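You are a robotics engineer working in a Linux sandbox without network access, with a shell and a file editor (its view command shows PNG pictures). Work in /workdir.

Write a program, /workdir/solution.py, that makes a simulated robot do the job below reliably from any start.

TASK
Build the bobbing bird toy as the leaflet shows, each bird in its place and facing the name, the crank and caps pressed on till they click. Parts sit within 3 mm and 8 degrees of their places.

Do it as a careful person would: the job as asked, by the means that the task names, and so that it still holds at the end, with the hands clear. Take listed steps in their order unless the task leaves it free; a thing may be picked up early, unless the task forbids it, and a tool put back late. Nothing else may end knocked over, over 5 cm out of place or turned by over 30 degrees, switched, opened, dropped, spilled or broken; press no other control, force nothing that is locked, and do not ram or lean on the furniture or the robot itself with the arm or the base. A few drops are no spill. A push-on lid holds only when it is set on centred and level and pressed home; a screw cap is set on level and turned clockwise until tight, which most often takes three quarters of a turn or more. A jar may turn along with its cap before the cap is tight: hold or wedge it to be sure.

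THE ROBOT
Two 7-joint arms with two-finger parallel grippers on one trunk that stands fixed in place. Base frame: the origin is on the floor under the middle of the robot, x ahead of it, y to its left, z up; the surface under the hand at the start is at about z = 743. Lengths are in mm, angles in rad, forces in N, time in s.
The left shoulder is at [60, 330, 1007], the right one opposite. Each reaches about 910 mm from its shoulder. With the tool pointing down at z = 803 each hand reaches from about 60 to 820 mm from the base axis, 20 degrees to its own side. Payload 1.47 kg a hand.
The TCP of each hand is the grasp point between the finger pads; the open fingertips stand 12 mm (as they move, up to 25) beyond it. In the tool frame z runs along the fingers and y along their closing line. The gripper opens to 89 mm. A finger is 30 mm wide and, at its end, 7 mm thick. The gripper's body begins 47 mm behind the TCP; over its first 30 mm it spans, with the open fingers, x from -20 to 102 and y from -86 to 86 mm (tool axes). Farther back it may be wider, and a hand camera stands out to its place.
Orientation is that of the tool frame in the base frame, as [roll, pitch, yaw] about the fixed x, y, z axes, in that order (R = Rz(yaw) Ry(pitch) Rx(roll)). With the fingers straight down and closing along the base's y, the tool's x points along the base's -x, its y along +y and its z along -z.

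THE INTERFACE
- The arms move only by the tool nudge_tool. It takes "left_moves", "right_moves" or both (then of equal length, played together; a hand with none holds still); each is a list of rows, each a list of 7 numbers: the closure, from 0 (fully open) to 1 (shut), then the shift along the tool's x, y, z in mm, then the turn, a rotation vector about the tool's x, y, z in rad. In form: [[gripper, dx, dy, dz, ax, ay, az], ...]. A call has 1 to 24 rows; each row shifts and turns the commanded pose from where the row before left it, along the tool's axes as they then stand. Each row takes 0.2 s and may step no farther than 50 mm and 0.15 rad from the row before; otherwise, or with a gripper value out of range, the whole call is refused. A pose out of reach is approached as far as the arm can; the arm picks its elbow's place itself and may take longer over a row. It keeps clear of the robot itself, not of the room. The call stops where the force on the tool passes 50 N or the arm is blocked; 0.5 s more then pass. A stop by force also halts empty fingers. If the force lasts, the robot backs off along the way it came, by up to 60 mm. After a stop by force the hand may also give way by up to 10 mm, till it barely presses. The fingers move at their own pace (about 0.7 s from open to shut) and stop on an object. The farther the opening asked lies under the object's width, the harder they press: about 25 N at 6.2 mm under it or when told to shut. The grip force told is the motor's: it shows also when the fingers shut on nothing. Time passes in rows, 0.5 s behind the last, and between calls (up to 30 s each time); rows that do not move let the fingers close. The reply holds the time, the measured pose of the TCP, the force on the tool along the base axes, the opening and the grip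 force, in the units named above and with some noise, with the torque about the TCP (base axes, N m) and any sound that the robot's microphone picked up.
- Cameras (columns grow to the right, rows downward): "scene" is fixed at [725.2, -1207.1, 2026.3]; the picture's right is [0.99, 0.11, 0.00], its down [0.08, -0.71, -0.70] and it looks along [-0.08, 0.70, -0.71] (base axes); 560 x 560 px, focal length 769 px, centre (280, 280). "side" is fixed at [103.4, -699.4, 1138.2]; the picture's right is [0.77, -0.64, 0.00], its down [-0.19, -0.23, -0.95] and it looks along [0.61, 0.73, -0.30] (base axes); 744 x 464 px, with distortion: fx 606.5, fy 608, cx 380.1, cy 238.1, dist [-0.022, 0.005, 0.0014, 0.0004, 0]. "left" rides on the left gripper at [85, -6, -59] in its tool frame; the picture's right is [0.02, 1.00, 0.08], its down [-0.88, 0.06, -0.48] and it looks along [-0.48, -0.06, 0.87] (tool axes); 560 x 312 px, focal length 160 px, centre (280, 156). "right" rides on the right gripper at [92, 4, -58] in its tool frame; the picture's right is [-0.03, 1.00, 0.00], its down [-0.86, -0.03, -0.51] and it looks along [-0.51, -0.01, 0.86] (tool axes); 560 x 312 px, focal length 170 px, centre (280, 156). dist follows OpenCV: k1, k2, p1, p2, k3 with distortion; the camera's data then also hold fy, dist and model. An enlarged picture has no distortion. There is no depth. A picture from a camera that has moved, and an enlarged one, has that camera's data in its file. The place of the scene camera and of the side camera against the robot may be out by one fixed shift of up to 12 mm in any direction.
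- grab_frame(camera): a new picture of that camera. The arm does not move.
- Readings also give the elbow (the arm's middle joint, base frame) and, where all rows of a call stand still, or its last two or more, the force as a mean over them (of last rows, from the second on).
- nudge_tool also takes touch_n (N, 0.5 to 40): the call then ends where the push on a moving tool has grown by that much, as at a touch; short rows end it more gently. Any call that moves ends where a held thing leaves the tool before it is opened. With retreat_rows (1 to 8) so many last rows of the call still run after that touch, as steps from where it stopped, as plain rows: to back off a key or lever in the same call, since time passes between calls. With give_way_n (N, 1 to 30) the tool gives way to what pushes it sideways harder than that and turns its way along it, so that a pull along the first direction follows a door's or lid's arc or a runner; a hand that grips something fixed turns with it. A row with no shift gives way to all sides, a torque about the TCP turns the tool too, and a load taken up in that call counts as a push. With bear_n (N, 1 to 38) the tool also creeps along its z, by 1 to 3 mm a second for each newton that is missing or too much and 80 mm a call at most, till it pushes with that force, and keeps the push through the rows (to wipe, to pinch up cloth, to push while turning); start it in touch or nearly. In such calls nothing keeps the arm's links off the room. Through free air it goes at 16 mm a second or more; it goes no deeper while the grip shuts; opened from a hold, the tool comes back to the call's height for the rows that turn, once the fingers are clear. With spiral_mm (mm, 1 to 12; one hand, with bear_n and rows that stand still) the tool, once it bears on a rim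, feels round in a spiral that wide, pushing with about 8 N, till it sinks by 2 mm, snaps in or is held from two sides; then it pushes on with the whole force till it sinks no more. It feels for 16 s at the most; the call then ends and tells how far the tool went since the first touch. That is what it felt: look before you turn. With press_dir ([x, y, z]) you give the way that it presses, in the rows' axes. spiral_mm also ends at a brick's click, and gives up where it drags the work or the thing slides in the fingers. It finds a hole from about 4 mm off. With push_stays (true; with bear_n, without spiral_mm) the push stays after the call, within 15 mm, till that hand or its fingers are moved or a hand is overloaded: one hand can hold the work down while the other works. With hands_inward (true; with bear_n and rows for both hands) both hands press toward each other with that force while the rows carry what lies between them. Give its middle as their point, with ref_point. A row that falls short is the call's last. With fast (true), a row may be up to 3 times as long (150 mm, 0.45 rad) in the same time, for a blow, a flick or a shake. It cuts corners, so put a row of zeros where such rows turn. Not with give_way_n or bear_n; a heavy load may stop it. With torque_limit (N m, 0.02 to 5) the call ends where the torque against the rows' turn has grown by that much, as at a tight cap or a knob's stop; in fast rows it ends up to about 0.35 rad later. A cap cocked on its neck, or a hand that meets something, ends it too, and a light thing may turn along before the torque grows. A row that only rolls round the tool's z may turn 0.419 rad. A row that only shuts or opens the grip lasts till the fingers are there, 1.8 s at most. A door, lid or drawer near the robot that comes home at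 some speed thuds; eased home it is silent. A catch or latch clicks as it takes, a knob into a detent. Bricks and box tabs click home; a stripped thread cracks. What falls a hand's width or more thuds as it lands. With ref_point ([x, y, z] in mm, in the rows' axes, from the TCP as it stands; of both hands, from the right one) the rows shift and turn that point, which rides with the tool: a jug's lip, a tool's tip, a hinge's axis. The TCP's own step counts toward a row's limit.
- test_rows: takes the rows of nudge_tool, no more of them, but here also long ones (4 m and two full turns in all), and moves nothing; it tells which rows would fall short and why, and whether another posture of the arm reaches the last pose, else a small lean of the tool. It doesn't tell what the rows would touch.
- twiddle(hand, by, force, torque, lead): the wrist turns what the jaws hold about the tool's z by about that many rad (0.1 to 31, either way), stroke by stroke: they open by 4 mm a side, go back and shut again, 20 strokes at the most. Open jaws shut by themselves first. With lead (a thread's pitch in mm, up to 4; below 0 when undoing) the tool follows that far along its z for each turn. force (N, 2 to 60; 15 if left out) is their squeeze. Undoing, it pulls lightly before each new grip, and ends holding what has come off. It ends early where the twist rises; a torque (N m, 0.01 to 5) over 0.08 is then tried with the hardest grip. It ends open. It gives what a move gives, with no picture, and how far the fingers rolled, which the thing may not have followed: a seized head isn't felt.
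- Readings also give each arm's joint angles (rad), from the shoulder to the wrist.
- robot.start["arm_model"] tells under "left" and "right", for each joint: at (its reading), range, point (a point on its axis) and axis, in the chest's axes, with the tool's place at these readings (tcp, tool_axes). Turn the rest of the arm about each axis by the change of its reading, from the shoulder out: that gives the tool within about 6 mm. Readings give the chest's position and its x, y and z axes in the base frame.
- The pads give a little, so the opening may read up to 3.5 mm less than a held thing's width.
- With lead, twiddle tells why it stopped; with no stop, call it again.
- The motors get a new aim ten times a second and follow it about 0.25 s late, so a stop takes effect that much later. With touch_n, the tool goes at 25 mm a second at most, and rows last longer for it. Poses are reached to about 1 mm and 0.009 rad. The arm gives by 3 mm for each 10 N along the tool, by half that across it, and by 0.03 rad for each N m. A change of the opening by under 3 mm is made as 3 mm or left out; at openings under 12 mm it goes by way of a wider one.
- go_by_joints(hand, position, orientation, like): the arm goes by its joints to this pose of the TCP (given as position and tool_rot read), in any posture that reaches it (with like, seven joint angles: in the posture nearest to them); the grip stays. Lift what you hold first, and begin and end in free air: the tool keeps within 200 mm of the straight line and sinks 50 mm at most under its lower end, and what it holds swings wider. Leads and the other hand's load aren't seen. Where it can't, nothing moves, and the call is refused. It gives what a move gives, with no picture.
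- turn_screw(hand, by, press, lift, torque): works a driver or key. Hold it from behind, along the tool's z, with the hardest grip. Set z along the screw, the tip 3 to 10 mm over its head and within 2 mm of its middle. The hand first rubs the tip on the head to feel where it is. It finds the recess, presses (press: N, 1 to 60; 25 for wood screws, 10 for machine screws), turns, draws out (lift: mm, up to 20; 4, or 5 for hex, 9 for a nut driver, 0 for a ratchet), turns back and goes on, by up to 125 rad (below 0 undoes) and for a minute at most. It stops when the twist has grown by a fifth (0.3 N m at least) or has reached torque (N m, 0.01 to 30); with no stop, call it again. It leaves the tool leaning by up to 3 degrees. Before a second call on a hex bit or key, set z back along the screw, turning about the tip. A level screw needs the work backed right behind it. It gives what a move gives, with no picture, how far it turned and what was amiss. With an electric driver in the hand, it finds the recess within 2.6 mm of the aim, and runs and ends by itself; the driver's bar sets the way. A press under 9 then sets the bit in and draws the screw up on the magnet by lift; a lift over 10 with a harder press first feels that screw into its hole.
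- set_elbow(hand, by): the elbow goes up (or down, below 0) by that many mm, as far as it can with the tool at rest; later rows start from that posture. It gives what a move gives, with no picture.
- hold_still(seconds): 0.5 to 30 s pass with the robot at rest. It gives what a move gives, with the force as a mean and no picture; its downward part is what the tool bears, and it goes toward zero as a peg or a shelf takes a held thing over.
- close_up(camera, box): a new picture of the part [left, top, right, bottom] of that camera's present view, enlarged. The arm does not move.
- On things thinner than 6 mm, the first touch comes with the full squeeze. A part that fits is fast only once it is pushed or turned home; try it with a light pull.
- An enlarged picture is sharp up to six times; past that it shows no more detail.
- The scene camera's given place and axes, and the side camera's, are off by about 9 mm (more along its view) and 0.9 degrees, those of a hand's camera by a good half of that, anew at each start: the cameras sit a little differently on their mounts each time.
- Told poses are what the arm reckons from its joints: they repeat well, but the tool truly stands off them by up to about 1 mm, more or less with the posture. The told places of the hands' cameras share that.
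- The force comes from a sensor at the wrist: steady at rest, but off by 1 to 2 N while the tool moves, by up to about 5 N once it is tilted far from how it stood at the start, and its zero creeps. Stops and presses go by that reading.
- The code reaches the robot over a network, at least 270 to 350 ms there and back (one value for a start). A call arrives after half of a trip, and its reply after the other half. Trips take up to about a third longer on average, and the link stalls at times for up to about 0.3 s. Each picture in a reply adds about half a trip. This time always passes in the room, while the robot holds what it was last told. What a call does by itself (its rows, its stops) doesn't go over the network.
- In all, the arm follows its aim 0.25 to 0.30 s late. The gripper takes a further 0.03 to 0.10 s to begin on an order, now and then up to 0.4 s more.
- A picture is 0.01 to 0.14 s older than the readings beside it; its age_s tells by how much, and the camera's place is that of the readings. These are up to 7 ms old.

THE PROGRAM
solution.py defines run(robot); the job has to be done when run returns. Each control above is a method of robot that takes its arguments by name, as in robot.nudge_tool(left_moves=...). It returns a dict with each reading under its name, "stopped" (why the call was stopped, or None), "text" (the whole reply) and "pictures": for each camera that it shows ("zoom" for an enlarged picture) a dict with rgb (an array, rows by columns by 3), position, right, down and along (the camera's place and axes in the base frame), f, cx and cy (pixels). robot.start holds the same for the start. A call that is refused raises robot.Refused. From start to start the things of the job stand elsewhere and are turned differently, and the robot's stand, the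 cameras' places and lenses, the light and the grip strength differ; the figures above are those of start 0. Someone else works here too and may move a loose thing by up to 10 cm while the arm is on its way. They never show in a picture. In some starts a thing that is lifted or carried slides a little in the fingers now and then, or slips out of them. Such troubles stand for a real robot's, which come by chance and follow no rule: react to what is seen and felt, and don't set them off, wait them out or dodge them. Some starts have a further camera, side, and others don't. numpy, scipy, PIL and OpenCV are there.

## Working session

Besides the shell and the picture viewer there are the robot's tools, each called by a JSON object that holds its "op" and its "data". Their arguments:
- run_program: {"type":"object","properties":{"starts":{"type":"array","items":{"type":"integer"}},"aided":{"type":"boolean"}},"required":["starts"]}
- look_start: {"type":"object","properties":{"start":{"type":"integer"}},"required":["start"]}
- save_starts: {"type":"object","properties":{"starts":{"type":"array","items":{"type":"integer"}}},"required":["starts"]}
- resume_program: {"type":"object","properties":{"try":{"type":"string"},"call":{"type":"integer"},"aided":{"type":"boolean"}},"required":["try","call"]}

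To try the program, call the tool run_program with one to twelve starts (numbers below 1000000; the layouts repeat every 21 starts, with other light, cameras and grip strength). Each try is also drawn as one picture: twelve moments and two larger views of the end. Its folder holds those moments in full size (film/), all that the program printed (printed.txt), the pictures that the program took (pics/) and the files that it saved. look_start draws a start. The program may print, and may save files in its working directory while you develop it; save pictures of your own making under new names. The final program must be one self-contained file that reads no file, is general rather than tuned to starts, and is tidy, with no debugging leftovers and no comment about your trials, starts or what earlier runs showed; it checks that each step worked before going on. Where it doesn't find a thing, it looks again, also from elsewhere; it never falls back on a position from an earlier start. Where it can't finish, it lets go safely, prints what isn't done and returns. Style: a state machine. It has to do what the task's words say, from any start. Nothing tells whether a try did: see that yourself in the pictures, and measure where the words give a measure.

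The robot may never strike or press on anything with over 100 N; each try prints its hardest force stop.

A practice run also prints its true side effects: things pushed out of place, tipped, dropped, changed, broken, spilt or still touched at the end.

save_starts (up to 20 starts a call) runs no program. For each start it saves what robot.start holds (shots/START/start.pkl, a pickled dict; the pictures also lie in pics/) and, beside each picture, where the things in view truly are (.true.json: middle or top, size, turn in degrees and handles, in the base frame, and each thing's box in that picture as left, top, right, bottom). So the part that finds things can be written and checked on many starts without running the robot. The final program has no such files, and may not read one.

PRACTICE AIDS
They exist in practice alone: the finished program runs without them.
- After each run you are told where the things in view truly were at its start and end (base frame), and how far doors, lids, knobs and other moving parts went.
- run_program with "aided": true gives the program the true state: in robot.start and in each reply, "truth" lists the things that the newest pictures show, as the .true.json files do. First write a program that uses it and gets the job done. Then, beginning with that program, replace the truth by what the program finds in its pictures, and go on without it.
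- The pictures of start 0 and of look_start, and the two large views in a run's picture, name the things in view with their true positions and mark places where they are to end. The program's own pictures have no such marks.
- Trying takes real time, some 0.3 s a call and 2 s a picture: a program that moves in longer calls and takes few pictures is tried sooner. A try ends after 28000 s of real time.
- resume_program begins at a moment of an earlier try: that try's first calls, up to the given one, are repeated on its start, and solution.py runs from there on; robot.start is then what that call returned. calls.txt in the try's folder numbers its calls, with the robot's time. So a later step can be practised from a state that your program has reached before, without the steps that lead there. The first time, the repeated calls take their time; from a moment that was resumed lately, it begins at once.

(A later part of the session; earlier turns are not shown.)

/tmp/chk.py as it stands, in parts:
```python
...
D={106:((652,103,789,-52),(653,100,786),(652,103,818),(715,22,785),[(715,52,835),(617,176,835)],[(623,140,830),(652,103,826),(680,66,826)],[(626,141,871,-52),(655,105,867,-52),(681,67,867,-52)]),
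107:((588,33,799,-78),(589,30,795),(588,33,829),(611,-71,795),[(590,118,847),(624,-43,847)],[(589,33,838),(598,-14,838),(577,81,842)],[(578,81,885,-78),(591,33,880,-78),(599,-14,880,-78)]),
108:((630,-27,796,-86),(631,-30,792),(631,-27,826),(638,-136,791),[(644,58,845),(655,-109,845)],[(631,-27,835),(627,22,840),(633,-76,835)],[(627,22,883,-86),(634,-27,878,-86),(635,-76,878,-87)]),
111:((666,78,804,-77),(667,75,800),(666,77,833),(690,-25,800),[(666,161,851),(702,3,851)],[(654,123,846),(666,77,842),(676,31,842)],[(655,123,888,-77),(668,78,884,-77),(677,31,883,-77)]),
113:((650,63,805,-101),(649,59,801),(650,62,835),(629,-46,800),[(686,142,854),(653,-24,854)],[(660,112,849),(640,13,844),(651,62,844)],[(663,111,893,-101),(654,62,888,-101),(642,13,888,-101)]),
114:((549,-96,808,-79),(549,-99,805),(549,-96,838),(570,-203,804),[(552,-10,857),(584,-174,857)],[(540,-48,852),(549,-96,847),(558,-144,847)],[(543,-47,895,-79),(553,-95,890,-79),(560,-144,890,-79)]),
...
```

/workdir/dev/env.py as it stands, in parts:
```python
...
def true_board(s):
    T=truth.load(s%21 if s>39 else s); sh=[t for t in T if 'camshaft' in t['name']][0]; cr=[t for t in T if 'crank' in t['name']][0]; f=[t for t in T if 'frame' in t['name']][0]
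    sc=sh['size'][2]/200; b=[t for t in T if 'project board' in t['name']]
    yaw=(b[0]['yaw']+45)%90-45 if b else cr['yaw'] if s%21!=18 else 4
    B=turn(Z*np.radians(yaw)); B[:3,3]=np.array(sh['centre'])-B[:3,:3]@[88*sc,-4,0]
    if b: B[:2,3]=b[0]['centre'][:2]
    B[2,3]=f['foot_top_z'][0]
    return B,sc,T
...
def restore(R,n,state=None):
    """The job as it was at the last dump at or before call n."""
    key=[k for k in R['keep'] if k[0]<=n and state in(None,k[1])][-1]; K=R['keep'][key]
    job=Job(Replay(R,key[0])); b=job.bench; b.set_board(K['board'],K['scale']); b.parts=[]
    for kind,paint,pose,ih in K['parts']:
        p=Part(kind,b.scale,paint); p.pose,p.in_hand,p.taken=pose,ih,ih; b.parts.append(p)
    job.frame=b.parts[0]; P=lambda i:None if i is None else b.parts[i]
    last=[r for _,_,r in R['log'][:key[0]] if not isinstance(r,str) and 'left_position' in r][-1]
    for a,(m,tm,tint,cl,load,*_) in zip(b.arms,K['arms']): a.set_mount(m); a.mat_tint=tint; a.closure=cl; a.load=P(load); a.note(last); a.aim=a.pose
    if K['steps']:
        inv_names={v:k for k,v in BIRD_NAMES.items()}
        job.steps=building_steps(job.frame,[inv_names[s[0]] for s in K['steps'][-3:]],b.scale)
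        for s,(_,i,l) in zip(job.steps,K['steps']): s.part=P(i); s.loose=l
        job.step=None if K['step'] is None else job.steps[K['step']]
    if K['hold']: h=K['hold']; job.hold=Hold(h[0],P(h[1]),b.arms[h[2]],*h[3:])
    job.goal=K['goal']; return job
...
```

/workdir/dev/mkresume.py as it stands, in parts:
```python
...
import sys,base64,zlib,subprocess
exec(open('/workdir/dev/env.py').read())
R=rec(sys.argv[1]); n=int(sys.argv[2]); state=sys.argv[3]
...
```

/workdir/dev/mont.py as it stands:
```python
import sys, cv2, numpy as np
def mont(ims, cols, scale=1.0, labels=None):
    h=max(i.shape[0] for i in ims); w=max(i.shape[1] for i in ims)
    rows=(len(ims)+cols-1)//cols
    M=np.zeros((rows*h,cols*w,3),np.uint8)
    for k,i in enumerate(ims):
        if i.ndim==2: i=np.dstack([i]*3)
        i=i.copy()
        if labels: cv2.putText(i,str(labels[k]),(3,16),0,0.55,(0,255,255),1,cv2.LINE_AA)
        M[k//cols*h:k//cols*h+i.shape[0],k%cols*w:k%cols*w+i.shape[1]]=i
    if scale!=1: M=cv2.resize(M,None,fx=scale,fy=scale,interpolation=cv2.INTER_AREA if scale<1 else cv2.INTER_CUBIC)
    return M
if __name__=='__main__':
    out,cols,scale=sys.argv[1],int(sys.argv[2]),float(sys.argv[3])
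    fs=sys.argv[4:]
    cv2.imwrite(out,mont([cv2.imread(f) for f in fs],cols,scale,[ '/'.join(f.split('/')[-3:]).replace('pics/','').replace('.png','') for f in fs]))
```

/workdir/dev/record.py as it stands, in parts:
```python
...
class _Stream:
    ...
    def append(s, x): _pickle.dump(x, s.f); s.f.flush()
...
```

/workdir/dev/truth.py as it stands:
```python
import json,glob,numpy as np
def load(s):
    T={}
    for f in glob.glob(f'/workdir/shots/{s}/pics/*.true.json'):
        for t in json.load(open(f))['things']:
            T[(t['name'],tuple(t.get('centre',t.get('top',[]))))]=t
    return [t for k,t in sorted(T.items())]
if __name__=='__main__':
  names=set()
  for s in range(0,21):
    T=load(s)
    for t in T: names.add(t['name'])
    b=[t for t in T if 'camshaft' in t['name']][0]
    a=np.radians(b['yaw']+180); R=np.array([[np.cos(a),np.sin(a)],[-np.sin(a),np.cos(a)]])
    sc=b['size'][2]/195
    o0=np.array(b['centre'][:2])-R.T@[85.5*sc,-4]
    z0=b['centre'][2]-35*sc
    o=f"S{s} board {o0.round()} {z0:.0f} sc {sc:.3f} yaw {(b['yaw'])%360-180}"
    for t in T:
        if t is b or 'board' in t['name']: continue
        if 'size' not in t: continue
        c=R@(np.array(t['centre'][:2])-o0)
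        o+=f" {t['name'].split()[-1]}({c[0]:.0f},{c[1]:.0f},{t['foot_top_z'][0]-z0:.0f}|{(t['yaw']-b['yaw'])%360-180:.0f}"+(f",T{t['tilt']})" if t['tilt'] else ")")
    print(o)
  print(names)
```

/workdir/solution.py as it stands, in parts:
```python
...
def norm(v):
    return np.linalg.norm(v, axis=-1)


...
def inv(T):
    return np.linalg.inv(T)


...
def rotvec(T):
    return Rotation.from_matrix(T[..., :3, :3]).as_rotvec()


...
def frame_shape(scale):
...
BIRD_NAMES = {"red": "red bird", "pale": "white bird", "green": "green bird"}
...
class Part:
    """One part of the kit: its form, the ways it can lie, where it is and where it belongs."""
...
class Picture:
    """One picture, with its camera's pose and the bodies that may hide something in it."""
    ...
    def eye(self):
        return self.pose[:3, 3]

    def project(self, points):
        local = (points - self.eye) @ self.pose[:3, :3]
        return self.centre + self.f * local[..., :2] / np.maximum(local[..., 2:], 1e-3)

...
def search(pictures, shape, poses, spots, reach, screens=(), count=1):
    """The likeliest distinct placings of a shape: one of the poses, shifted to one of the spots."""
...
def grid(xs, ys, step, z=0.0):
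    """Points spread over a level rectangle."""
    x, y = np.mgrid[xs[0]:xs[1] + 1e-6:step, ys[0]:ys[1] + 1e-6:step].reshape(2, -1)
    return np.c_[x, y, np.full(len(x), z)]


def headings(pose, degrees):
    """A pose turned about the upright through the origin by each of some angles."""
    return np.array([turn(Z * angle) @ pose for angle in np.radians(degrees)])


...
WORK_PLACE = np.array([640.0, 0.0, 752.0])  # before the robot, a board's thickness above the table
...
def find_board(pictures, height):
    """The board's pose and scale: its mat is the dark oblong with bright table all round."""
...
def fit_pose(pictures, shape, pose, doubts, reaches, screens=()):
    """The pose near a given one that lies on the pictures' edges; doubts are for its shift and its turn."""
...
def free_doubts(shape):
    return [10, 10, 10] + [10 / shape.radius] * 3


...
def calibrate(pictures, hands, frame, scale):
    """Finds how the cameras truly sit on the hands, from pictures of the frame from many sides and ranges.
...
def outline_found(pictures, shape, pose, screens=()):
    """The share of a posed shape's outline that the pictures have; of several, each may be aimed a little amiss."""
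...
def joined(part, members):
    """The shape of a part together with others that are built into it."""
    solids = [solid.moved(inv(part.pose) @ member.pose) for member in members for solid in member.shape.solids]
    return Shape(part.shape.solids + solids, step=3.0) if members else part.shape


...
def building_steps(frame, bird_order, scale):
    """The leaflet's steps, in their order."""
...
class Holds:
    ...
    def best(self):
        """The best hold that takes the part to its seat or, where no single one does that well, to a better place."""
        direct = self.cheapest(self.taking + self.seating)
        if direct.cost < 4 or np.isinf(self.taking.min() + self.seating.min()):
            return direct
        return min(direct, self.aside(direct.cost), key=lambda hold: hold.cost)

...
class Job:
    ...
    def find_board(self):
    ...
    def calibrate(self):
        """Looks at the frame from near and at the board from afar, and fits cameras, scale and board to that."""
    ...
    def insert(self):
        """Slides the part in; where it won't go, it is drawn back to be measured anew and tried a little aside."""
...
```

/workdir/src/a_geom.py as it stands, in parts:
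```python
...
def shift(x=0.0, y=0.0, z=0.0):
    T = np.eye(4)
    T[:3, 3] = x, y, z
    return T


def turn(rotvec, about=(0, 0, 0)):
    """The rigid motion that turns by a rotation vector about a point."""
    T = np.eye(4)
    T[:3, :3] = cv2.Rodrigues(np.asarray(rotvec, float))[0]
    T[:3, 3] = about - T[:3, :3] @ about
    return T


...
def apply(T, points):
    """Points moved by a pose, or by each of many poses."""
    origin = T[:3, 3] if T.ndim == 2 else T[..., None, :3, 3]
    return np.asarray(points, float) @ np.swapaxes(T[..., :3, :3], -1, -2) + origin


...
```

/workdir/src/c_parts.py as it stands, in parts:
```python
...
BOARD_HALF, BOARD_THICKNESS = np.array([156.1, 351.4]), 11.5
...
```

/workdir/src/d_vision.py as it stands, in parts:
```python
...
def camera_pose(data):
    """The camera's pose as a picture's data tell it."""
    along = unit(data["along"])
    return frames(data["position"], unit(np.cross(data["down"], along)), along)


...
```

```bash
cd /workdir && cat > /tmp/order.py <<'EOF'
exec(open('/workdir/dev/env.py').read())
src=open('/tmp/chk.py').read(); exec(src[:src.index('ph=')])
def load(f):
    d=json.load(open(f[:-4]+'.json')); return d,cv2.imread(f)
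def rect(files,P):
    out=np.zeros(P.shape[:2]+(3,),np.uint8); res=[]
    groups={}
    for f in files:
        d,im=load(f); groups.setdefault(tuple(np.round(np.array(d['position'])/8)),[]).append((d,im))
    for g in groups.values():
        o=np.zeros_like(out); m=np.zeros(P.shape[:2],bool)
        for d,im in g:
            T=camera_pose(d); L=(P-T[:3,3])@T[:3,:3]; px=(np.array([d['cx'],d['cy']])-.5+d['f']*L[...,:2]/np.maximum(L[...,2:],1e-3)).astype(np.float32)
            ok=(px[...,0]>-.6)&(px[...,1]>-.6)&(px[...,0]<im.shape[1]-.4)&(px[...,1]<im.shape[0]-.4)
            o[ok]=cv2.remap(im,px,None,cv2.INTER_LINEAR,borderMode=cv2.BORDER_REPLICATE)[ok]; m|=ok
        res.append(((m&(o.max(-1)>45)).mean(),o))
    return res
rows=[]
for s in D:
    B,sc,T=true_board(s)
    sheet=B@shift(BOARD_HALF[0]*sc+25,0,-BOARD_THICKNESS)@turn(-Y*np.radians(58))
    u,v=np.meshgrid(np.linspace(20,-260,350),np.linspace(140,-20,200)); P=apply(sheet,np.stack([v,u,0*u],-1).reshape(-1,3)).reshape(200,350,3)
    fs=sorted(glob.glob(f'/workdir/runs/018_start{s}/pics/*_zoom.png'))
    res=rect([f for f in fs if int(os.path.basename(f)[:3])<62],P)
    a=max(res,key=lambda r:r[0]*cv2.Laplacian(r[1],cv2.CV_32F).__abs__().clip(0,20).mean())[1]
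    f=D[s][0]; F=turn(Z*np.radians(f[3])); F[:3,3]=f[:3]
    u,v=np.meshgrid(np.linspace(-125,125,350),np.linspace(71,-71,200)); P=apply(F,np.stack([u,v,0*u+70],-1).reshape(-1,3)).reshape(200,350,3)
    n=int(os.path.basename(fs[-1])[:3])
    b=max(rect([f for f in fs if int(os.path.basename(f)[:3])>n-10],P),key=lambda r:r[0])[1]
    im=np.hstack([a,b]); cv2.putText(im,str(s),(4,18),0,.6,(0,255,255),2); rows.append(im)
cv2.imwrite('/tmp/order.png',np.hstack([np.vstack(rows[:5]),np.vstack(rows[5:])]))
EOF
python /tmp/order.py
```

```text
(no output)
```

View /tmp/order.png

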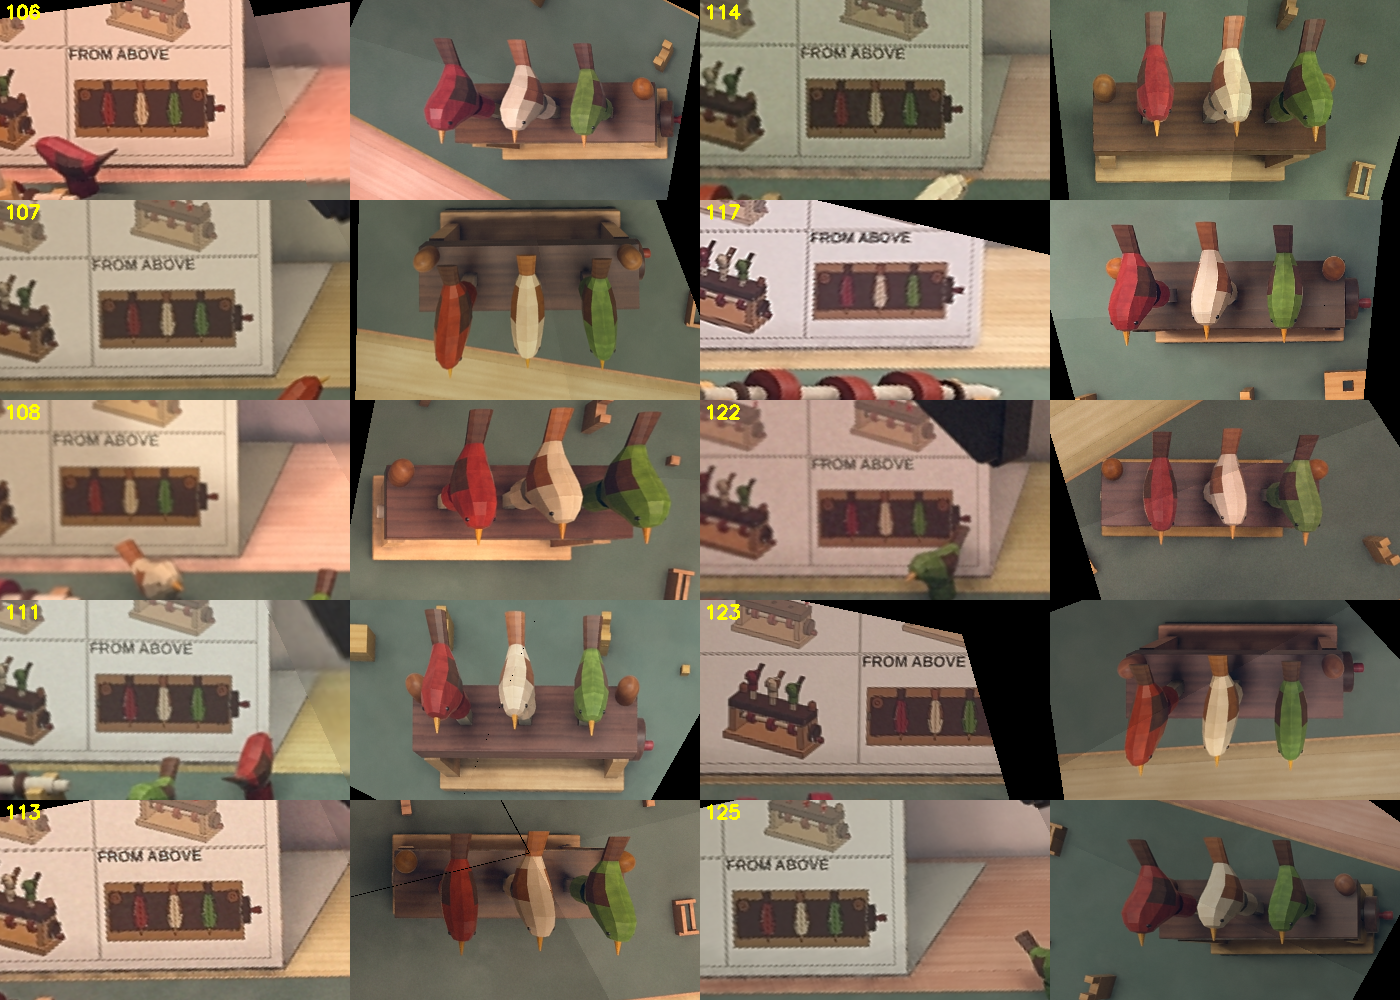

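```bash
cd /workdir && python /tmp/chk.py; f=$(ls shots/0/pics/*scene*.true.json); python - <<EOF
import json
for t in json.load(open("$f")): print(t)
EOF
tail -3 runs/018_start111/calls.txt
```

```text
106 scale 0.950 [2.2 0.7 1.1 1.2 0.5 0.7 0.  0.7 0.8 1.4 1.7] [0, 0, 0]
107 scale 0.991 [1.3 0.5 1.8 0.7 0.5 1.2 1.1 0.5 2.4 0.8 1.4] [0, 0, 0]
108 scale 1.006 [1.6 1.  0.4 0.5 0.4 0.6 1.  0.5 2.  1.6 0.9] [0, 0, -1]
111 scale 0.972 [1.2 1.  1.  0.6 1.  1.8 1.  1.  3.2 0.8 2.4] [0, 0, 0]
113 scale 1.019 [1.2 1.  0.4 0.8 0.8 0.6 1.6 1.5 1.2 1.7 1.2] [0, 0, 0]
114 scale 1.005 [2.4 0.1 1.2 0.5 0.2 0.6 0.2 0.4 1.2 1.7 0.8] [0, 0, 0]
117 scale 0.993 [1.4 1.1 1.  0.9 0.9 1.1 1.4 0.9 2.5 1.2 0.6] [0, 0, 0]
122 scale 0.969 [1.4 0.2 0.5 0.5 0.4 0.4 1.3 0.9 1.9 1.3 2.2] [0, 0, 0]
123 scale 0.974 [2.2 1.4 1.4 0.9 1.2 0.6 1.  1.1 1.5 2.  0.7] [0, 0, 0]
125 scale 0.953 [2.1 0.7 1.1 1.2 1.  0.9 0.2 0.8 2.  1.1 1.4] [0, 0, 0]
time_s
things
367 659.9 s nudge_tool
368 661.0 s nudge_tool
369 665.0 s go_by_joints
```

```bash
cd /workdir && f=$(ls shots/0/pics/*scene*.true.json); python - <<EOF
import json
for t in json.load(open("$f"))['things']: print(t)
EOF
sed -n 235,335p solution.py
```

```text
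{'name': 'toy frame', 'centre': [616.0, -107.0, 803.0], 'size': [191.0, 81.0, 96.0], 'yaw': 90.0, 'tilt': 0, 'foot_top_z': [754.0, 851.0], 'box': [266, 284, 313, 378]}
{'name': 'camshaft', 'centre': [755.0, -81.0, 778.0], 'size': [35.0, 35.0, 195.0], 'yaw': 176.0, 'tilt': 90, 'foot_top_z': [760.0, 795.0], 'box': [346, 300, 365, 368]}
{'name': 'guide deck', 'centre': [535.0, 124.0, 763.0], 'size': [181.0, 53.0, 17.0], 'yaw': -136.0, 'tilt': 0, 'foot_top_z': [754.0, 772.0], 'box': [229, 242, 303, 291]}
{'name': 'push rod', 'centre': [762.0, 205.0, 783.0], 'size': [10.0, 10.0, 57.0], 'yaw': 79.0, 'tilt': 0, 'foot_top_z': [754.0, 812.0], 'box': [361, 234, 366, 250]}
{'name': 'whittled bird', 'centre': [608.0, -396.0, 778.0], 'size': [22.0, 72.0, 48.0], 'yaw': 91.0, 'tilt': 0, 'foot_top_z': [754.0, 802.0], 'box': [251, 441, 289, 461]}
{'name': 'push rod', 'centre': [734.0, 162.0, 783.0], 'size': [10.0, 10.0, 57.0], 'yaw': 8.0, 'tilt': 0, 'foot_top_z': [754.0, 812.0], 'box': [348, 245, 354, 262]}
{'name': 'whittled bird', 'centre': [730.0, -225.0, 778.0], 'size': [22.0, 72.0, 48.0], 'yaw': -49.0, 'tilt': 0, 'foot_top_z': [754.0, 802.0], 'box': [327, 369, 356, 395]}
{'name': 'push rod', 'centre': [731.0, 120.0, 783.0], 'size': [10.0, 10.0, 57.0], 'yaw': -117.0, 'tilt': 0, 'foot_top_z': [754.0, 812.0], 'box': [345, 257, 352, 277]}
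{'name': 'whittled bird', 'centre': [741.0, -288.0, 778.0], 'size': [22.0, 72.0, 48.0], 'yaw': 88.0, 'tilt': 0, 'foot_top_z': [754.0, 802.0], 'box': [325, 400, 362, 421]}
{'name': 'acorn cap', 'centre': [764.0, 287.0, 751.0], 'size': [17.0, 17.0, 19.0], 'yaw': -1.0, 'tilt': 90, 'foot_top_z': [741.0, 762.0], 'box': [361, 228, 368, 236]}
{'name': 'acorn cap', 'centre': [637.0, 88.0, 764.0], 'size': [17.0, 17.0, 19.0], 'yaw': 161.0, 'tilt': 0, 'foot_top_z': [754.0, 773.0], 'box': [304, 275, 311, 284]}
{'name': 'crank disc', 'centre': [586.0, -270.0, 773.0], 'size': [38.0, 38.0, 28.0], 'yaw': -4.0, 'tilt': 90, 'foot_top_z': [753.0, 794.0], 'box': [258, 386, 278, 407]}
{'name': 'bobbing bird toy project board', 'centre': [670.0, -71.0, 761.0], 'size': [688.0, 306.0, 36.0], 'yaw': -94.0, 'tilt': 0, 'foot_top_z': [743.0, 779.0], 'box': [210, 227, 397, 482]}
        index = np.flatnonzero(outline | crease)
        index = index[~self.hides(self.points[index], eye, -0.15)]
        return index, np.where(outline[index], 1.0, 0.4)

    def edges_toward(self, eye):
        """As seen_edges, but from about that direction, and remembered."""
        direction = tuple(np.round(6 * unit(eye - self.centre)))
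        if direction not in self.aspects:
            self.aspects[direction] = self.seen_edges(self.centre + 300 * unit(direction))
        return self.aspects[direction]


# --------------------------------------------------------------------------- the kit
# Sizes in mm; the whole kit may be some percent larger or smaller, which is measured.
# Toy axes: x along the frame toward the crank, y from the name toward the pins, z up.

BOARD_HALF, BOARD_THICKNESS = np.array([156.1, 351.4]), 11.5
POST_INNER, POST_OUTER, POST_HALF, POST_TOP = 76.14, 89.88, 29.28, 69.8
PIN_X, PIN_Y, PIN_TOP = 82.95, 19.5, 98.3
SHAFT_RADIUS, SHAFT_Z, SHOULDER, STUB_END = 5.75, 44.05, 94.64, 103.44
CAM_PITCH, CAM_RADIUS, CAM_THROW = 48.82, 15.31, 2.92
CAM_PHASES = np.radians([90, 210, 330])
DECK_HALF, DECK_HEIGHT = np.array([92.5, 27.1]), 17.2
CRANK_RADIUS, CRANK_THICKNESS = 19.44, 12.68
CAP_RADIUS, CAP_HEIGHT = 8.74, 19.3
ROD_HALF, ROD_LENGTH = 4.89, 58.4
BIRD_HALF, SOCKET_DEPTH = 11.35, 11.0
DECK_Z, CAP_Z, ROD_Z = 70.3, 88.3, 60.4  # their undersides in the toy; a rod's at half stroke


def frame_shape(scale):
    plate = [(1.4, 1.4, 1.45), (0, 1.4, 2.85), (1.4, 0, 2.85), (0, 1.4, 14.2), (1.4, 0, 14.2), (1.4, 1.4, 15.6)]
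    solids = [Solid([(a * (97.36 - dx), b * (41.26 - dy), z)
                     for a in (-1, 1) for b in (-1, 1) for dx, dy, z in plate], "wood")]
    prong = [(POST_HALF, 15.6), (POST_HALF, POST_TOP), (8.64, POST_TOP), (6.31, 64.4), (6.31, 15.6)]
    for end in (-1, 1):
        xs = (end * POST_INNER, end * POST_OUTER)
        solids.append(box(xs, (-8, 8), (15.6, SHAFT_Z - SHAFT_RADIUS), "wood"))
        solids += [Solid([(x, side * y, z) for x in xs for y, z in prong], "wood") for side in (-1, 1)]
        solids.append(lathe([(3.9, POST_TOP), (3.9, PIN_TOP - 1.3), (2.6, PIN_TOP)], "pale", end * PIN_X, PIN_Y, 20))
    return Shape(solids, (), 3.0, scale)


def shaft_shape(scale):
    """Along z, the stub for the crank at its upper end."""
    solids = [lathe([(4.75, -95.64), (SHAFT_RADIUS, -SHOULDER), (SHAFT_RADIUS, SHOULDER)], "pale", sides=20),
              lathe([(3.68, SHOULDER), (3.68, STUB_END - 1), (2.68, STUB_END)], "pale", sides=16)]
    solids += [lathe([(9.4, end * 69.81), (9.4, end * 74.27)], "dark", sides=24) for end in (-1, 1)]
    for z, phase in zip((-CAM_PITCH, 0, CAM_PITCH), CAM_PHASES):
        solids.append(lathe([(CAM_RADIUS, z - 6.65), (CAM_RADIUS, z + 6.65)], "red",
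                            CAM_THROW * np.cos(phase), CAM_THROW * np.sin(phase)))
    return Shape(solids, (), 2.5, scale)


def deck_shape(scale):
    rims = []
    for z, normal in ((0, -Z), (DECK_HEIGHT, Z)):
        rims += [(ring(5.26 * 2 ** 0.5, z, x, 0, 4), normal) for x in (-CAM_PITCH, 0, CAM_PITCH)]
        rims += [(ring(4.22, z, x, PIN_Y, 20), normal) for x in (-PIN_X, PIN_X)]
    return Shape([box(*np.outer(DECK_HALF, (-1, 1)), (0, DECK_HEIGHT), "dark")], rims, 2.0, scale)


def crank_shape(scale):
    """The hole faces -z; the knob stands toward -y."""
    radius, thick = CRANK_RADIUS, CRANK_THICKNESS
    solids = [lathe([(radius - 1, 0), (radius, 1), (radius, thick - 1), (radius - 1, thick)], "dark", sides=48),
              lathe([(2.9, thick), (3.1, 16.5)], "red", 0, -12.6, 16),
              lathe([(3.1, 16.5), (4.77, 19.8), (4.77, 26.9), (3.6, 28.1)], "red", 0, -12.6, 20)]
    return Shape(solids, [(ring(4.3, 0, sides=16), -Z)], 1.5, scale)


def cap_shape(scale):
    profile = [(CAP_RADIUS, 0), (CAP_RADIUS, 11.65), (7.4, 15.5), (3, CAP_HEIGHT)]
    return Shape([lathe(profile, "brown")], [(ring(4.2, 0, sides=16), -Z)], 1.0, scale)


def rod_shape(scale):
    wide, narrow = ROD_HALF * 2 ** 0.5, (ROD_HALF - 1.16) * 2 ** 0.5
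    profile = [(narrow, 0), (wide, 1.17), (wide, ROD_LENGTH - 1.17), (narrow, ROD_LENGTH)]
    return Shape([lathe(profile, "pale", sides=4)], (), 1.2, scale)


def bird_shape(scale, paint):
    """The beak points along -y. Sections are given as place, height, half width and half height."""
    def loft(sections, colour):
        angles = np.arange(10) * np.pi / 5
        rings = [np.c_[a * np.sin(angles), np.full(10, y), z + b * np.cos(angles)] for y, z, a, b in sections]
        return [Solid(np.vstack(pair), colour) for pair in zip(rings, rings[1:])]

    body = [(-25.4, 38.97, 1.96, 2.0), (-23.95, 38.75, 5.6, 6.4), (-18.4, 37.87, 8.67, 10.0),
            (-11.9, 33.36, 10.7, 15.6), (-4.2, 28.4, 11.93, 17.38), (6.0, 26.36, 11.5, 12.8),
            (15.4, 26.2, 8.7, 10.06), (23.35, 30.37, 5.28, 4.34)]
    beak, tail = [(-34.16, 38.93, 0.4, 0.4), body[0]], [body[-1], (38.93, 40.05, 6.58, 1.74)]
    socket = lathe([(10.13, 0), (10.13, 14.25)], paint, sides=24)
    return Shape(loft(beak, "wood") + loft(body, paint) + loft(tail, "brown") + [socket], (), 1.5, scale)


def mat_shape(scale):
    corners = np.array([(-1, -1, 0), (1, -1, 0), (1, 1, 0), (-1, 1, 0)]) * [*(BOARD_HALF - 2.5), 0]
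    return Shape([Solid(np.vstack([corners, (0, 0, -1)]), "mat")], (), 8.0, scale)
```

```bash
cd /workdir && cat runs/018_start111/pics/004_zoom.json; echo; sed -n 1117,1236p solution.py; grep -n "def refit" -A22 solution.py; grep -n "def look\b" -A32 solution.py | head -60; nproc
```

```text
{"position": [357.2, 396.4, 1085.6], "right": [0.6697, 0.7396, -0.0663], "down": [0.57, -0.4547, 0.6844], "along": [0.4761, -0.4961, -0.7261], "f": 222.5, "cx": 236.9, "cy": 203.5, "age_s": 0.048}
def fit_pose(pictures, shape, pose, doubts, reaches, screens=()):
    """The pose near a given one that lies on the pictures' edges; doubts are for its shift and its turn."""
    def place(x, _=None):
        return nudged(pose, x, shape.centre)

    slack = 0.6 if len(pictures) > 1 else 0.01
    return place(fit_edges(pictures, shape, place, doubts, reaches, screens, slack)[0])


def free_doubts(shape):
    return [10, 10, 10] + [10 / shape.radius] * 3


def level_doubts(shape):
    return [10, 10, 0.01, 1e-5, 1e-5, 10 / shape.radius]


def refine_board(pictures, pose, scale):
    """The board's exact pose: by the outline of its mat, and then by what is built onto it."""
    mat, fixtures = mat_shape(scale), fixtures_shape(scale)
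    pose = fit_pose(pictures, mat, pose, level_doubts(mat), (12, 6, 3, 1.5))
    turns, spots = headings(shift(*-pose[:3, 3]) @ pose, (-1, 0, 1)), pose[:3, 3] + grid((-16, 16), (-16, 16), 2)
    for _, rough in search(pictures, fixtures, turns, spots, 2):
        pose = fit_pose(pictures, fixtures, rough, level_doubts(fixtures), (3, 2, 1))
    return pose


def calibrate(pictures, hands, frame, scale):
    """Finds how the cameras truly sit on the hands, from pictures of the frame from many sides and ranges.

    hands tells for each picture which of the two took it. Returns a correction of each camera's pose,
    the frame's pose, the kit's scale, and the share of the frame's outline found in each picture.
    """
    shape, sighted = frame_shape(scale), []
    poses = headings(shift(*-frame[:3, 3]) @ frame, np.add.outer((0, 180), range(-6, 7, 3)).ravel())
    for picture in pictures:
        ray = unit(picture.eye - apply(frame, shape.centre))
        spots = np.vstack([frame[:3, 3] + grid((-27, 27), (-27, 27), 3) + ray * depth for depth in range(-32, 33, 8)])
        scores = match_edges(picture, shape, poses, spots, 3)
        pose = shift(*spots[scores.max(0).argmax()]) @ poses[scores.max(1).argmax()]
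        sighted.append(fit_pose([picture], shape, pose, free_doubts(shape), (4, 2, 1)))
    sighted = np.array(sighted)
    turns = np.arctan2(sighted[:, :3, 0] @ frame[:3, 1], sighted[:, :3, 0] @ frame[:3, 0])
    frame = frame @ turn(Z * (np.median(wrap(2 * turns)) / 2 + np.pi * (np.cos(turns).sum() < 0)))

    def correction(x, hand):
        return shift(*x[5 + 6 * hand:8 + 6 * hand]) @ turn(x[8 + 6 * hand:11 + 6 * hand])

    def standing(x):
        return frame @ shift(*x[:3]) @ turn(Z * x[3])

    def place(x, picture):
        camera = picture.pose @ correction(x, hands[pictures.index(picture)])
        return picture.pose @ inv(camera) @ standing(x) @ stretch(1 + x[4])

    def misses(x):
        apart = [(picture.project(apply(place(x, picture), shape.corners))
                  - picture.project(apply(pose, shape.corners))) / picture.pixels_per_mm(pose[:3, 3])
                 for picture, pose in zip(pictures, sighted)]
        return np.r_[np.ravel(apart), x / doubts]

    doubts = np.array([30, 30, 30, 0.1, 0.05] + ([8] * 3 + [0.012] * 3) * 2)
    rough = least_squares(misses, 0 * doubts, x_scale=doubts, loss="soft_l1", f_scale=0.5, max_nfev=40).x
    fine, found = fit_edges(pictures, shape, lambda x, picture: place(rough + x, picture), doubts, (2, 1, 0.7))
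    x = rough + fine
    return [correction(x, hand) for hand in (0, 1)], standing(x), scale * (1 + x[4]), found


def outline_found(pictures, shape, pose, screens=()):
    """The share of a posed shape's outline that the pictures have; of several, each may be aimed a little amiss."""
    found = whole = 0.0
    for picture in pictures:
        zoom = picture.pixels_per_mm(apply(pose, shape.centre))
        spread, amiss = max(zoom, 1.6), 0.005 * picture.f * (len(pictures) > 1)
        outline = Outline(picture, shape, pose, screens).find_edges(2 * spread + amiss)
        shifts = grid((-1, 1), (-1, 1), 0.25)[:, :2]
        belief = outline.misses(amiss * shifts @ outline.across.T, spread)[1]
        found += np.max(np.minimum(belief / 0.4, 1) @ outline.weights * (1 - 0.08 * dot(shifts, shifts))) / zoom
        whole += outline.weights.sum() / zoom
    return found / max(whole, min(shape.radius, 45))


def skin_in_view(picture, shape, pose, screens):
    """Which of a posed shape's skin points face the camera, and which of them the picture shows."""
    eye = apply(inv(pose), picture.eye)
    facing = dot(shape.normals, unit(eye - shape.skin)) > 0.3
    facing[facing] = ~shape.hides(shape.skin[facing], eye, -0.2)
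    seen = facing.copy()
    seen[facing] = picture.shows(apply(pose, shape.skin[facing]), screens)
    return facing, seen


def exposure(picture, shape, pose, screens):
    """The share of a posed shape that is in a picture's view."""
    facing, seen = skin_in_view(picture, shape, pose, screens)
    return seen.sum() / max(facing.sum(), 1)


def likeness(pictures, shape, pose, screens=()):
    """How well (0 to 1) the pictures show the shape in a pose, by its outline and by its paints."""
    skin, tints = apply(pose, shape.skin), np.array([TINTS[paint] for paint in shape.paints])
    painted = whole = 0.0
    for picture in pictures:
        seen = skin_in_view(picture, shape, pose, screens)[1]
        painted += picture.painted(skin[seen], tints[seen]).sum()
        whole += seen.sum()
    return outline_found(pictures, shape, pose, screens) * min(0.4 + painted / max(whole, 1), 1)


def best_fit(pictures, shape, start, doubts, screens):
    """The likeness and pose of a shape that lies near a given pose; a poor fit is sought again from farther off."""
    best = (-1, start)
    for reaches in ((4, 2, 1, 0.6), (9, 6, 4, 2, 1, 0.6), (15, 12, 9, 6, 4, 2, 1, 0.6)):
        if best[0] < 0.85:
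            pose = fit_pose(pictures, shape, start, doubts, reaches, screens)
            score = likeness(pictures, shape, pose, screens) - (reaches[0] - 4) / 200
            best = max(best, (score, pose), key=lambda fit: fit[0])
    return best


1866:    def refit(self, pictures, part, doubts, start=None):
1867-        """Whether the pictures show a part about where it was; if so, its exact place is noted."""
1868-        members = [member for member in self.built() if member.kind == "deck" and part is self.frame]
1869-        shape, screens = joined(part, members), self.bench.bodies([part, *members])
1870-        score, pose = best_fit(pictures, shape, part.pose if start is None else start, doubts, screens)
1871-        if score > LIKELY:
1872-            self.shift_part(part, pose)
1873-        return score > LIKELY
1874-
1875-    def shift_part(self, part, pose):
1876-        """Notes a part's pose; the frame takes along what is built into it."""
1877-        for member in self.built() * (part is self.frame) + [part]:
1878-            member.pose = pose @ inv(part.pose) @ member.pose
1879-
1880-    def follow(self, arm, part, doubts, start=None):
1881-        if not self.refit([self.bench.look_at(arm, part.shape, part.pose)], part, doubts, start):
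1882-            raise Trouble("the %s isn't where it should be" % part.name)
1883-
1884-    def follow_frame(self, arm):
1885-        """Measures the frame as this hand's camera sees it from where it is."""
1886-        pose = self.frame.pose
1887-        level = frames([*pose[:2, 3], self.bench.board[2, 3]], unit(pose[:3, 0] * [1, 1, 0]), Z)
1888-        self.follow(arm, self.frame, [10, 10, 1, 0.002, 0.002, 0.1], level)
856:    def look(self, points, detail=0.0):
857-        """A picture of the part of the view that holds some points, with at least so many pixels a mm."""
858-        lens, camera = self.lens, self.pose @ self.mount
859-        local = apply(inv(camera), points)
860-        pixels = lens.centre + 0.5 + lens.f * local[:, :2] / np.maximum(local[:, 2:], 20)
861-        low, high = np.clip([pixels.min(0), pixels.max(0)], 0, lens.size)
862-        zoom = np.clip(detail * np.median(local[:, 2]) / lens.f, 1, 6)
863-        tiles = np.maximum(np.ceil((high - low) * zoom / lens.size - 0.1), 1).astype(int)
864-        tile = lens.size / np.clip(np.min(tiles * lens.size / np.maximum(high - low, 1)), tiles.max(), 6)
865-        corner = np.clip((low + high - tiles * tile) / 2, 0, np.maximum(lens.size - tiles * tile, 0))
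866-        shots = []
867-        for row, column in np.ndindex(tiles[1], tiles[0]):
868-            left_top = corner + tile * (column, row)
869-            box_ = np.minimum([left_top, left_top + tile], lens.size).ravel().tolist()
870-            shots.append(self.robot.close_up(camera=self.side, box=box_)["pictures"]["zoom"])
871-        rows = [np.hstack([shot["rgb"] for shot in shots[k:k + tiles[0]]]) for k in range(0, len(shots), tiles[0])]
872-        tool = camera_pose(shots[0]) @ inv(self.told_mount)
873-        return Picture({**shots[0], "rgb": np.vstack(rows)}, tool @ self.mount,
874-                       [(self.hand(self.gap)[0], tool)], self.mat_tint)
875-
876-
877-# --------------------------------------------------------------------------- the bench
878-
879-WORK_PLACE = np.array([640.0, 0.0, 752.0])  # before the robot, a board's thickness above the table
880-HARDEST_PRESS = 41.0
881-
882-
883-class Terrain:
884-    """A height map, by the millimetre, of all that a hand has to stay above."""
885-
886-    ORIGIN, SIZE = np.array([100, -850]), np.array([1000, 1700])
887-
888-    def __init__(self, heights, bodies):
--
1042:    def look(self, arm, points, detail=0.0):
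1043-        picture, other = arm.look(points, detail), self.other(arm)
1044-        picture.screens.append((other.hand(other.gap)[0], other.pose))
1045-        return picture
1046-
1047-    def look_at(self, arm, shape, pose, margin=12):
1048-        return self.look(arm, np.vstack([apply(pose, shape.corners) + step for step in ball_points(0, margin)]))
1049-
1050-    def look_round(self, centre, radius, count, detail=1.6):
1051-        """Pictures of a place from several sides, by the nearer of the empty hands."""
1052-        arm = min(self.arms, key=lambda arm: (bool(arm.load), norm(centre - arm.shoulder)))
1053-        points, pictures = ball_points(centre, radius), []
1054-        self.rest(self.other(arm))
1055-        arm.set_gap(WIDEST_GAP)
1056-        for pose in self.viewpoints(arm, points, 110 + 1.4 * radius, count):
1057-            self.travel(arm, pose)
1058-            pictures.append(self.look(arm, points, detail))
1059-        return pictures
1060-
1061-
1062-def press_home(pushes, travel):
1063-    """Pushes harder step by step till something clicks, and eases off again.
1064-
1065-    Each push is an arm, a point and a way. The first one presses, and may go so many mm; a second holds against it.
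1066-    """
1067-    anchors, (presser, _, inward) = {arm: arm.pose for arm, _, _ in pushes}, pushes[0]
2
```

```bash
cd /workdir && cat > /tmp/meas.py <<'EOF'
import sys,glob,json,os
sys.path.insert(0,'/workdir')
sys.dont_write_bytecode=True
from solution import *
np.set_printoptions(suppress=True,precision=1,linewidth=200)
src=open('/tmp/chk.py').read(); exec(src[:src.index('ph=')])
def load(f):
    d=json.load(open(f[:-4]+'.json')); d['rgb']=cv2.imread(f)[:,:,::-1].copy(); return d
def mosaics(ds):
    out=[]
    for d in ds:
        if out and out[-1][-1]['n']==d['n']-1 and abs(out[-1][-1]['f']-d['f'])<0.2: out[-1].append(d)
        else: out.append([d])
    res=[]
    for g in out:
        w=sum(abs(d['cy']-g[0]['cy'])<1 for d in g)
        d={**g[0],'rgb':np.vstack([np.hstack([s['rgb'] for s in g[k:k+w]]) for k in range(0,len(g),w)])}
        p=Picture(d,camera_pose(d)); p.n=d['n']; p.tiles=len(g); res.append(p)
    return res
for s in map(int,sys.argv[1:]):
    R=f'/workdir/runs/018_start{s}/'; calls=[l.split()[-1] for l in open(R+'calls.txt')]
    fs=sorted(glob.glob(R+'pics/*_zoom.png')); ns=[i for i,c in enumerate(calls) if c=='close_up']; assert len(fs)==len(ns)
    first=next(i for i,l in enumerate(open(R+'calls.txt')) if i and float(l.split()[1])>86)
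    early=mosaics([dict(load(f),n=n) for f,n in zip(fs,ns) if n<first]); late=mosaics([dict(load(f),n=n) for f,n in list(zip(fs,ns))[-12:]])[-3:]
    board,scale,_=find_board(early[:2],WORK_PLACE[2]); sh=frame_shape(scale)
    pose=search(early[2:4],sh,headings(np.eye(4),range(0,180,6)),apply(board,grid((-160,100),(-240,240),6)),5)[0][1]
    cal=early[4:]; k=next(i for i in range(6,len(cal)) if cal[i].tiles==1 and cal[i].n-cal[i-1].n-cal[i-1].tiles>=2 and norm(cal[i].eye-pose[:3,3])<330)
    P=[(p,int(i>=k)) for i,p in enumerate(cal) if p.tiles==1 and norm(p.project(apply(pose,sh.centre))-p.size/2)<90 and p.f>230]
    fixes,pose,scale,found=calibrate([p for p,_ in P],[h for _,h in P],pose,scale)
    f=D[s][0]; fr=Part('frame',scale); F=turn(Z*np.radians(f[3])); F[:3,3]=*f[:2],pose[2,3]; fr.pose=F
    steps=building_steps(fr,['red','pale','green'],scale); parts=[]
    for st in steps:
        paint=[k for k,v in BIRD_NAMES.items() if v==st.name]
        parts.append(Part('bird',scale,paint[0]) if paint else Part(st.name,scale))
    told=[p.pose for p in late]; best=None
    for fix in fixes:
        for p,t in zip(late,told): p.pose=t@fix
        fr.pose=F
        for _ in range(2): fr.pose=fit_pose(late,fr.shape,fr.pose,[10,10,1,1e-5,1e-5,.1],(4,2,1,.6),[(q.shape,st.seat) for q,st in zip(parts,steps)])
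        sc=np.mean([outline_found([p],fr.shape,fr.pose,[(q.shape,st.seat) for q,st in zip(parts,steps)]) for p in late])
        if best is None or sc>best[0]: best=(sc,fix,fr.pose)
    for p,t in zip(late,told): p.pose=t@best[1]
    fr.pose=best[2]
    for q,st in zip(parts,steps): q.pose=st.seat
    for it in range(3):
        for q in [parts[2],*parts[-3:]]:
            others=[(o.shape,o.pose) for o in parts+[fr] if o is not q]
            q.pose=fit_pose(late,q.shape,q.pose,free_doubts(q.shape),(4,2,1,.6) if not it else (1,.6),others)
        whole=joined(fr,[parts[2]])
        for p in late:
            T=fit_pose([p],whole,fr.pose,[.7]*3+[.002]*3,(1.5,1,.6),[(o.shape,o.pose) for o in parts if o is not parts[2]]); p.pose=fr.pose@inv(T)@p.pose
    print(s,'scale %.3f found %.2f %.2f'%(scale,np.median(found),best[0]),len(P))
    for q,st in list(zip(parts,steps))[-3:]:
        off=inv(st.seat)@q.pose; m=apply(off,q.shape.centre)-q.shape.centre
        print('   ',q.name,'socket',off[:3,3],'%.1f'%norm(off[:3,3]),'middle',m,'%.1f'%norm(m),'turn',np.degrees(rotvec(off)),flush=True)
EOF
export OMP_NUM_THREADS=1 OPENBLAS_NUM_THREADS=1; (python /tmp/meas.py 111 106 107 108 113 > /tmp/m1.txt 2>&1 & python /tmp/meas.py 114 117 122 123 125 > /tmp/m2.txt 2>&1; wait); cat /tmp/m1.txt /tmp/m2.txt
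```

```text
Traceback (most recent call last):
  File "/tmp/meas.py", line 24, in <module>
    early=mosaics([dict(load(f),n=n) for f,n in zip(fs,ns) if n<first]); late=mosaics([dict(load(f),n=n) for f,n in list(zip(fs,ns))[-12:]])[-3:]
  File "/tmp/meas.py", line 17, in mosaics
    d={**g[0],'rgb':np.vstack([np.hstack([s['rgb'] for s in g[k:k+w]]) for k in range(0,len(g),w)])}
                    ~~~~~~~~~^^^^^^^^^^^^^^^^^^^^^^^^^^^^^^^^^^^^^^^^^^^^^^^^^^^^^^^^^^^^^^^^^^^^^^
ValueError: all the input array dimensions except for the concatenation axis must match exactly, but along dimension 1, the array at index 0 has size 1120 and the array at index 1 has size 560
114 scale 1.004 found 0.92 0.84 14
    red bird socket [0.  0.4 0.1] 0.4 middle [-0.  1.  0.] 1.0 turn [-1.3 -0.1  0.1]
    white bird socket [0.2 0.5 0.3] 0.6 middle [0.1 1.3 0.2] 1.4 turn [-1.9 -0.2  0.2]
    green bird socket [ 0.2 -0.8  0.4] 0.9 middle [ 0.  -0.9  0.4] 1.0 turn [ 0.2 -0.4  0.1]
117 scale 0.998 found 0.92 0.65 11
    red bird socket [ 0.  -1.1  0.2] 1.2 middle [ 0.1 -1.8  0.3] 1.8 turn [1.6 0.1 0.1]
    white bird socket [-0.1  0.4  0.5] 0.7 middle [-0.1  0.8  0.5] 0.9 turn [-0.8 -0.2 -0. ]
    green bird socket [-0.2 -0.5  0.4] 0.7 middle [-0.3 -1.1  0.5] 1.3 turn [ 1.4 -0.1 -0. ]
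122 scale 0.972 found 0.91 0.96 13
    red bird socket [ 0.5 -1.6 -1. ] 1.9 middle [ 0.5 -2.1 -0.9] 2.4 turn [ 1.3 -0.2  0.2]
    white bird socket [-0.1  0.3 -0.2] 0.4 middle [-0.1  0.8 -0.3] 0.9 turn [-1.3 -0.1 -0.2]
    green bird socket [ 0.3 -1.6  0.1] 1.6 middle [ 0.5 -2.5  0.2] 2.6 turn [ 2.2  0.5 -0.2]
123 scale 0.974 found 0.87 0.94 14
    red bird socket [ 0.  -1.5 -0.5] 1.6 middle [ 0.1 -2.3 -0.4] 2.3 turn [ 1.9  0.1 -0.1]
    white bird socket [ 0.1  1.  -0.2] 1.0 middle [ 0.1  1.5 -0.3] 1.5 turn [-1.2  0.   0.1]
    green bird socket [ 0.2 -0.6 -0.7] 0.9 middle [ 0.2 -1.1 -0.6] 1.3 turn [ 1.2 -0.  -0.1]
125 scale 0.949 found 0.91 0.93 13
    red bird socket [ 0.  -1.6 -0.1] 1.6 middle [ 0.  -2.5 -0.1] 2.5 turn [ 2.1  0.  -0. ]
    white bird socket [0.2 0.1 0.2] 0.3 middle [0.2 0.3 0.2] 0.5 turn [-0.6  0.   0.6]
    green bird socket [ 0.6 -1.2 -0.4] 1.4 middle [ 0.6 -1.5 -0.3] 1.6 turn [ 0.7 -0.  -0.1]
```

```bash
cd /workdir && sed -i "s/        w=sum(abs(d\['cy'\]-g\[0\]\['cy'\])<1 for d in g)/&\n        if len(g)%w: continue/; s/    first=next.*/    first=next(i for i,c in enumerate(calls) if i>40 and c=='nudge_tool' and float(open(R+'calls.txt').readlines()[i].split()[1])>86)-2/" /tmp/meas.py; export OMP_NUM_THREADS=1 OPENBLAS_NUM_THREADS=1; (python /tmp/meas.py 111 106 107 > /tmp/m1.txt 2>&1 & python /tmp/meas.py 108 113 > /tmp/m3.txt 2>&1; wait); cat /tmp/m1.txt /tmp/m3.txt
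```

```text
111 scale 0.974 found 0.92 0.88 13
    red bird socket [ 0.9 -2.3 -0.2] 2.5 middle [ 0.8 -3.5 -0.1] 3.6 turn [ 2.9 -0.2  0.4]
    white bird socket [ 0.4 -0.4  0.9] 1.0 middle [ 0.3 -0.4  0.9] 1.0 turn [-0.  -0.2  0.3]
    green bird socket [ 0.9 -1.4  0.2] 1.6 middle [ 0.7 -2.2  0.3] 2.3 turn [ 2.  -0.4  0. ]
106 scale 0.946 found 0.91 0.63 14
    red bird socket [ 0.2  0.9 -0. ] 0.9 middle [ 0.1  1.5 -0.1] 1.5 turn [-1.6 -0.2  0. ]
    white bird socket [0.5 1.1 0.6] 1.4 middle [0.4 1.8 0.5] 2.0 turn [-1.9 -0.4 -0.6]
    green bird socket [ 0.3 -0.1 -0. ] 0.3 middle [ 0.2 -0.6  0. ] 0.7 turn [ 1.3 -0.3  0. ]
107 scale 0.990 found 0.88 0.94 13
    red bird socket [-0.2 -2.1 -0.9] 2.3 middle [-0.3 -3.  -0.8] 3.1 turn [ 2.2 -0.2  0.4]
    white bird socket [ 0.7 -0.2 -0.3] 0.8 middle [ 0.6 -0.1 -0.3] 0.7 turn [-0.2 -0.2  0.3]
    green bird socket [ 0.6 -1.  -0.8] 1.4 middle [ 0.6 -1.7 -0.7] 1.9 turn [ 1.5 -0.1  0.2]
108 scale 1.009 found 0.91 0.75 12
    red bird socket [ 0.2 -1.2 -0.8] 1.5 middle [ 0.1 -2.2 -0.7] 2.4 turn [ 2.4 -0.3 -0.1]
    white bird socket [-0.2  0.4  0.2] 0.5 middle [-0.2  0.6  0.1] 0.6 turn [-0.4 -0.2 -0. ]
    green bird socket [-0.  -0.8 -0.8] 1.1 middle [-0.2 -1.2 -0.7] 1.4 turn [ 0.9 -0.3 -0.1]
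113 scale 1.022 found 0.91 0.89 13
    red bird socket [-0.5  0.7  0.1] 0.9 middle [-0.6  1.1  0.1] 1.2 turn [-0.8 -0.2  0.1]
    white bird socket [-0.   1.3  0.4] 1.3 middle [-0.4  2.1  0.3] 2.1 turn [-1.8 -0.8  0.1]
    green bird socket [ 0.4  0.1 -0.4] 0.6 middle [ 0.3 -0.3 -0.4] 0.6 turn [ 0.9 -0.2  0.3]
```

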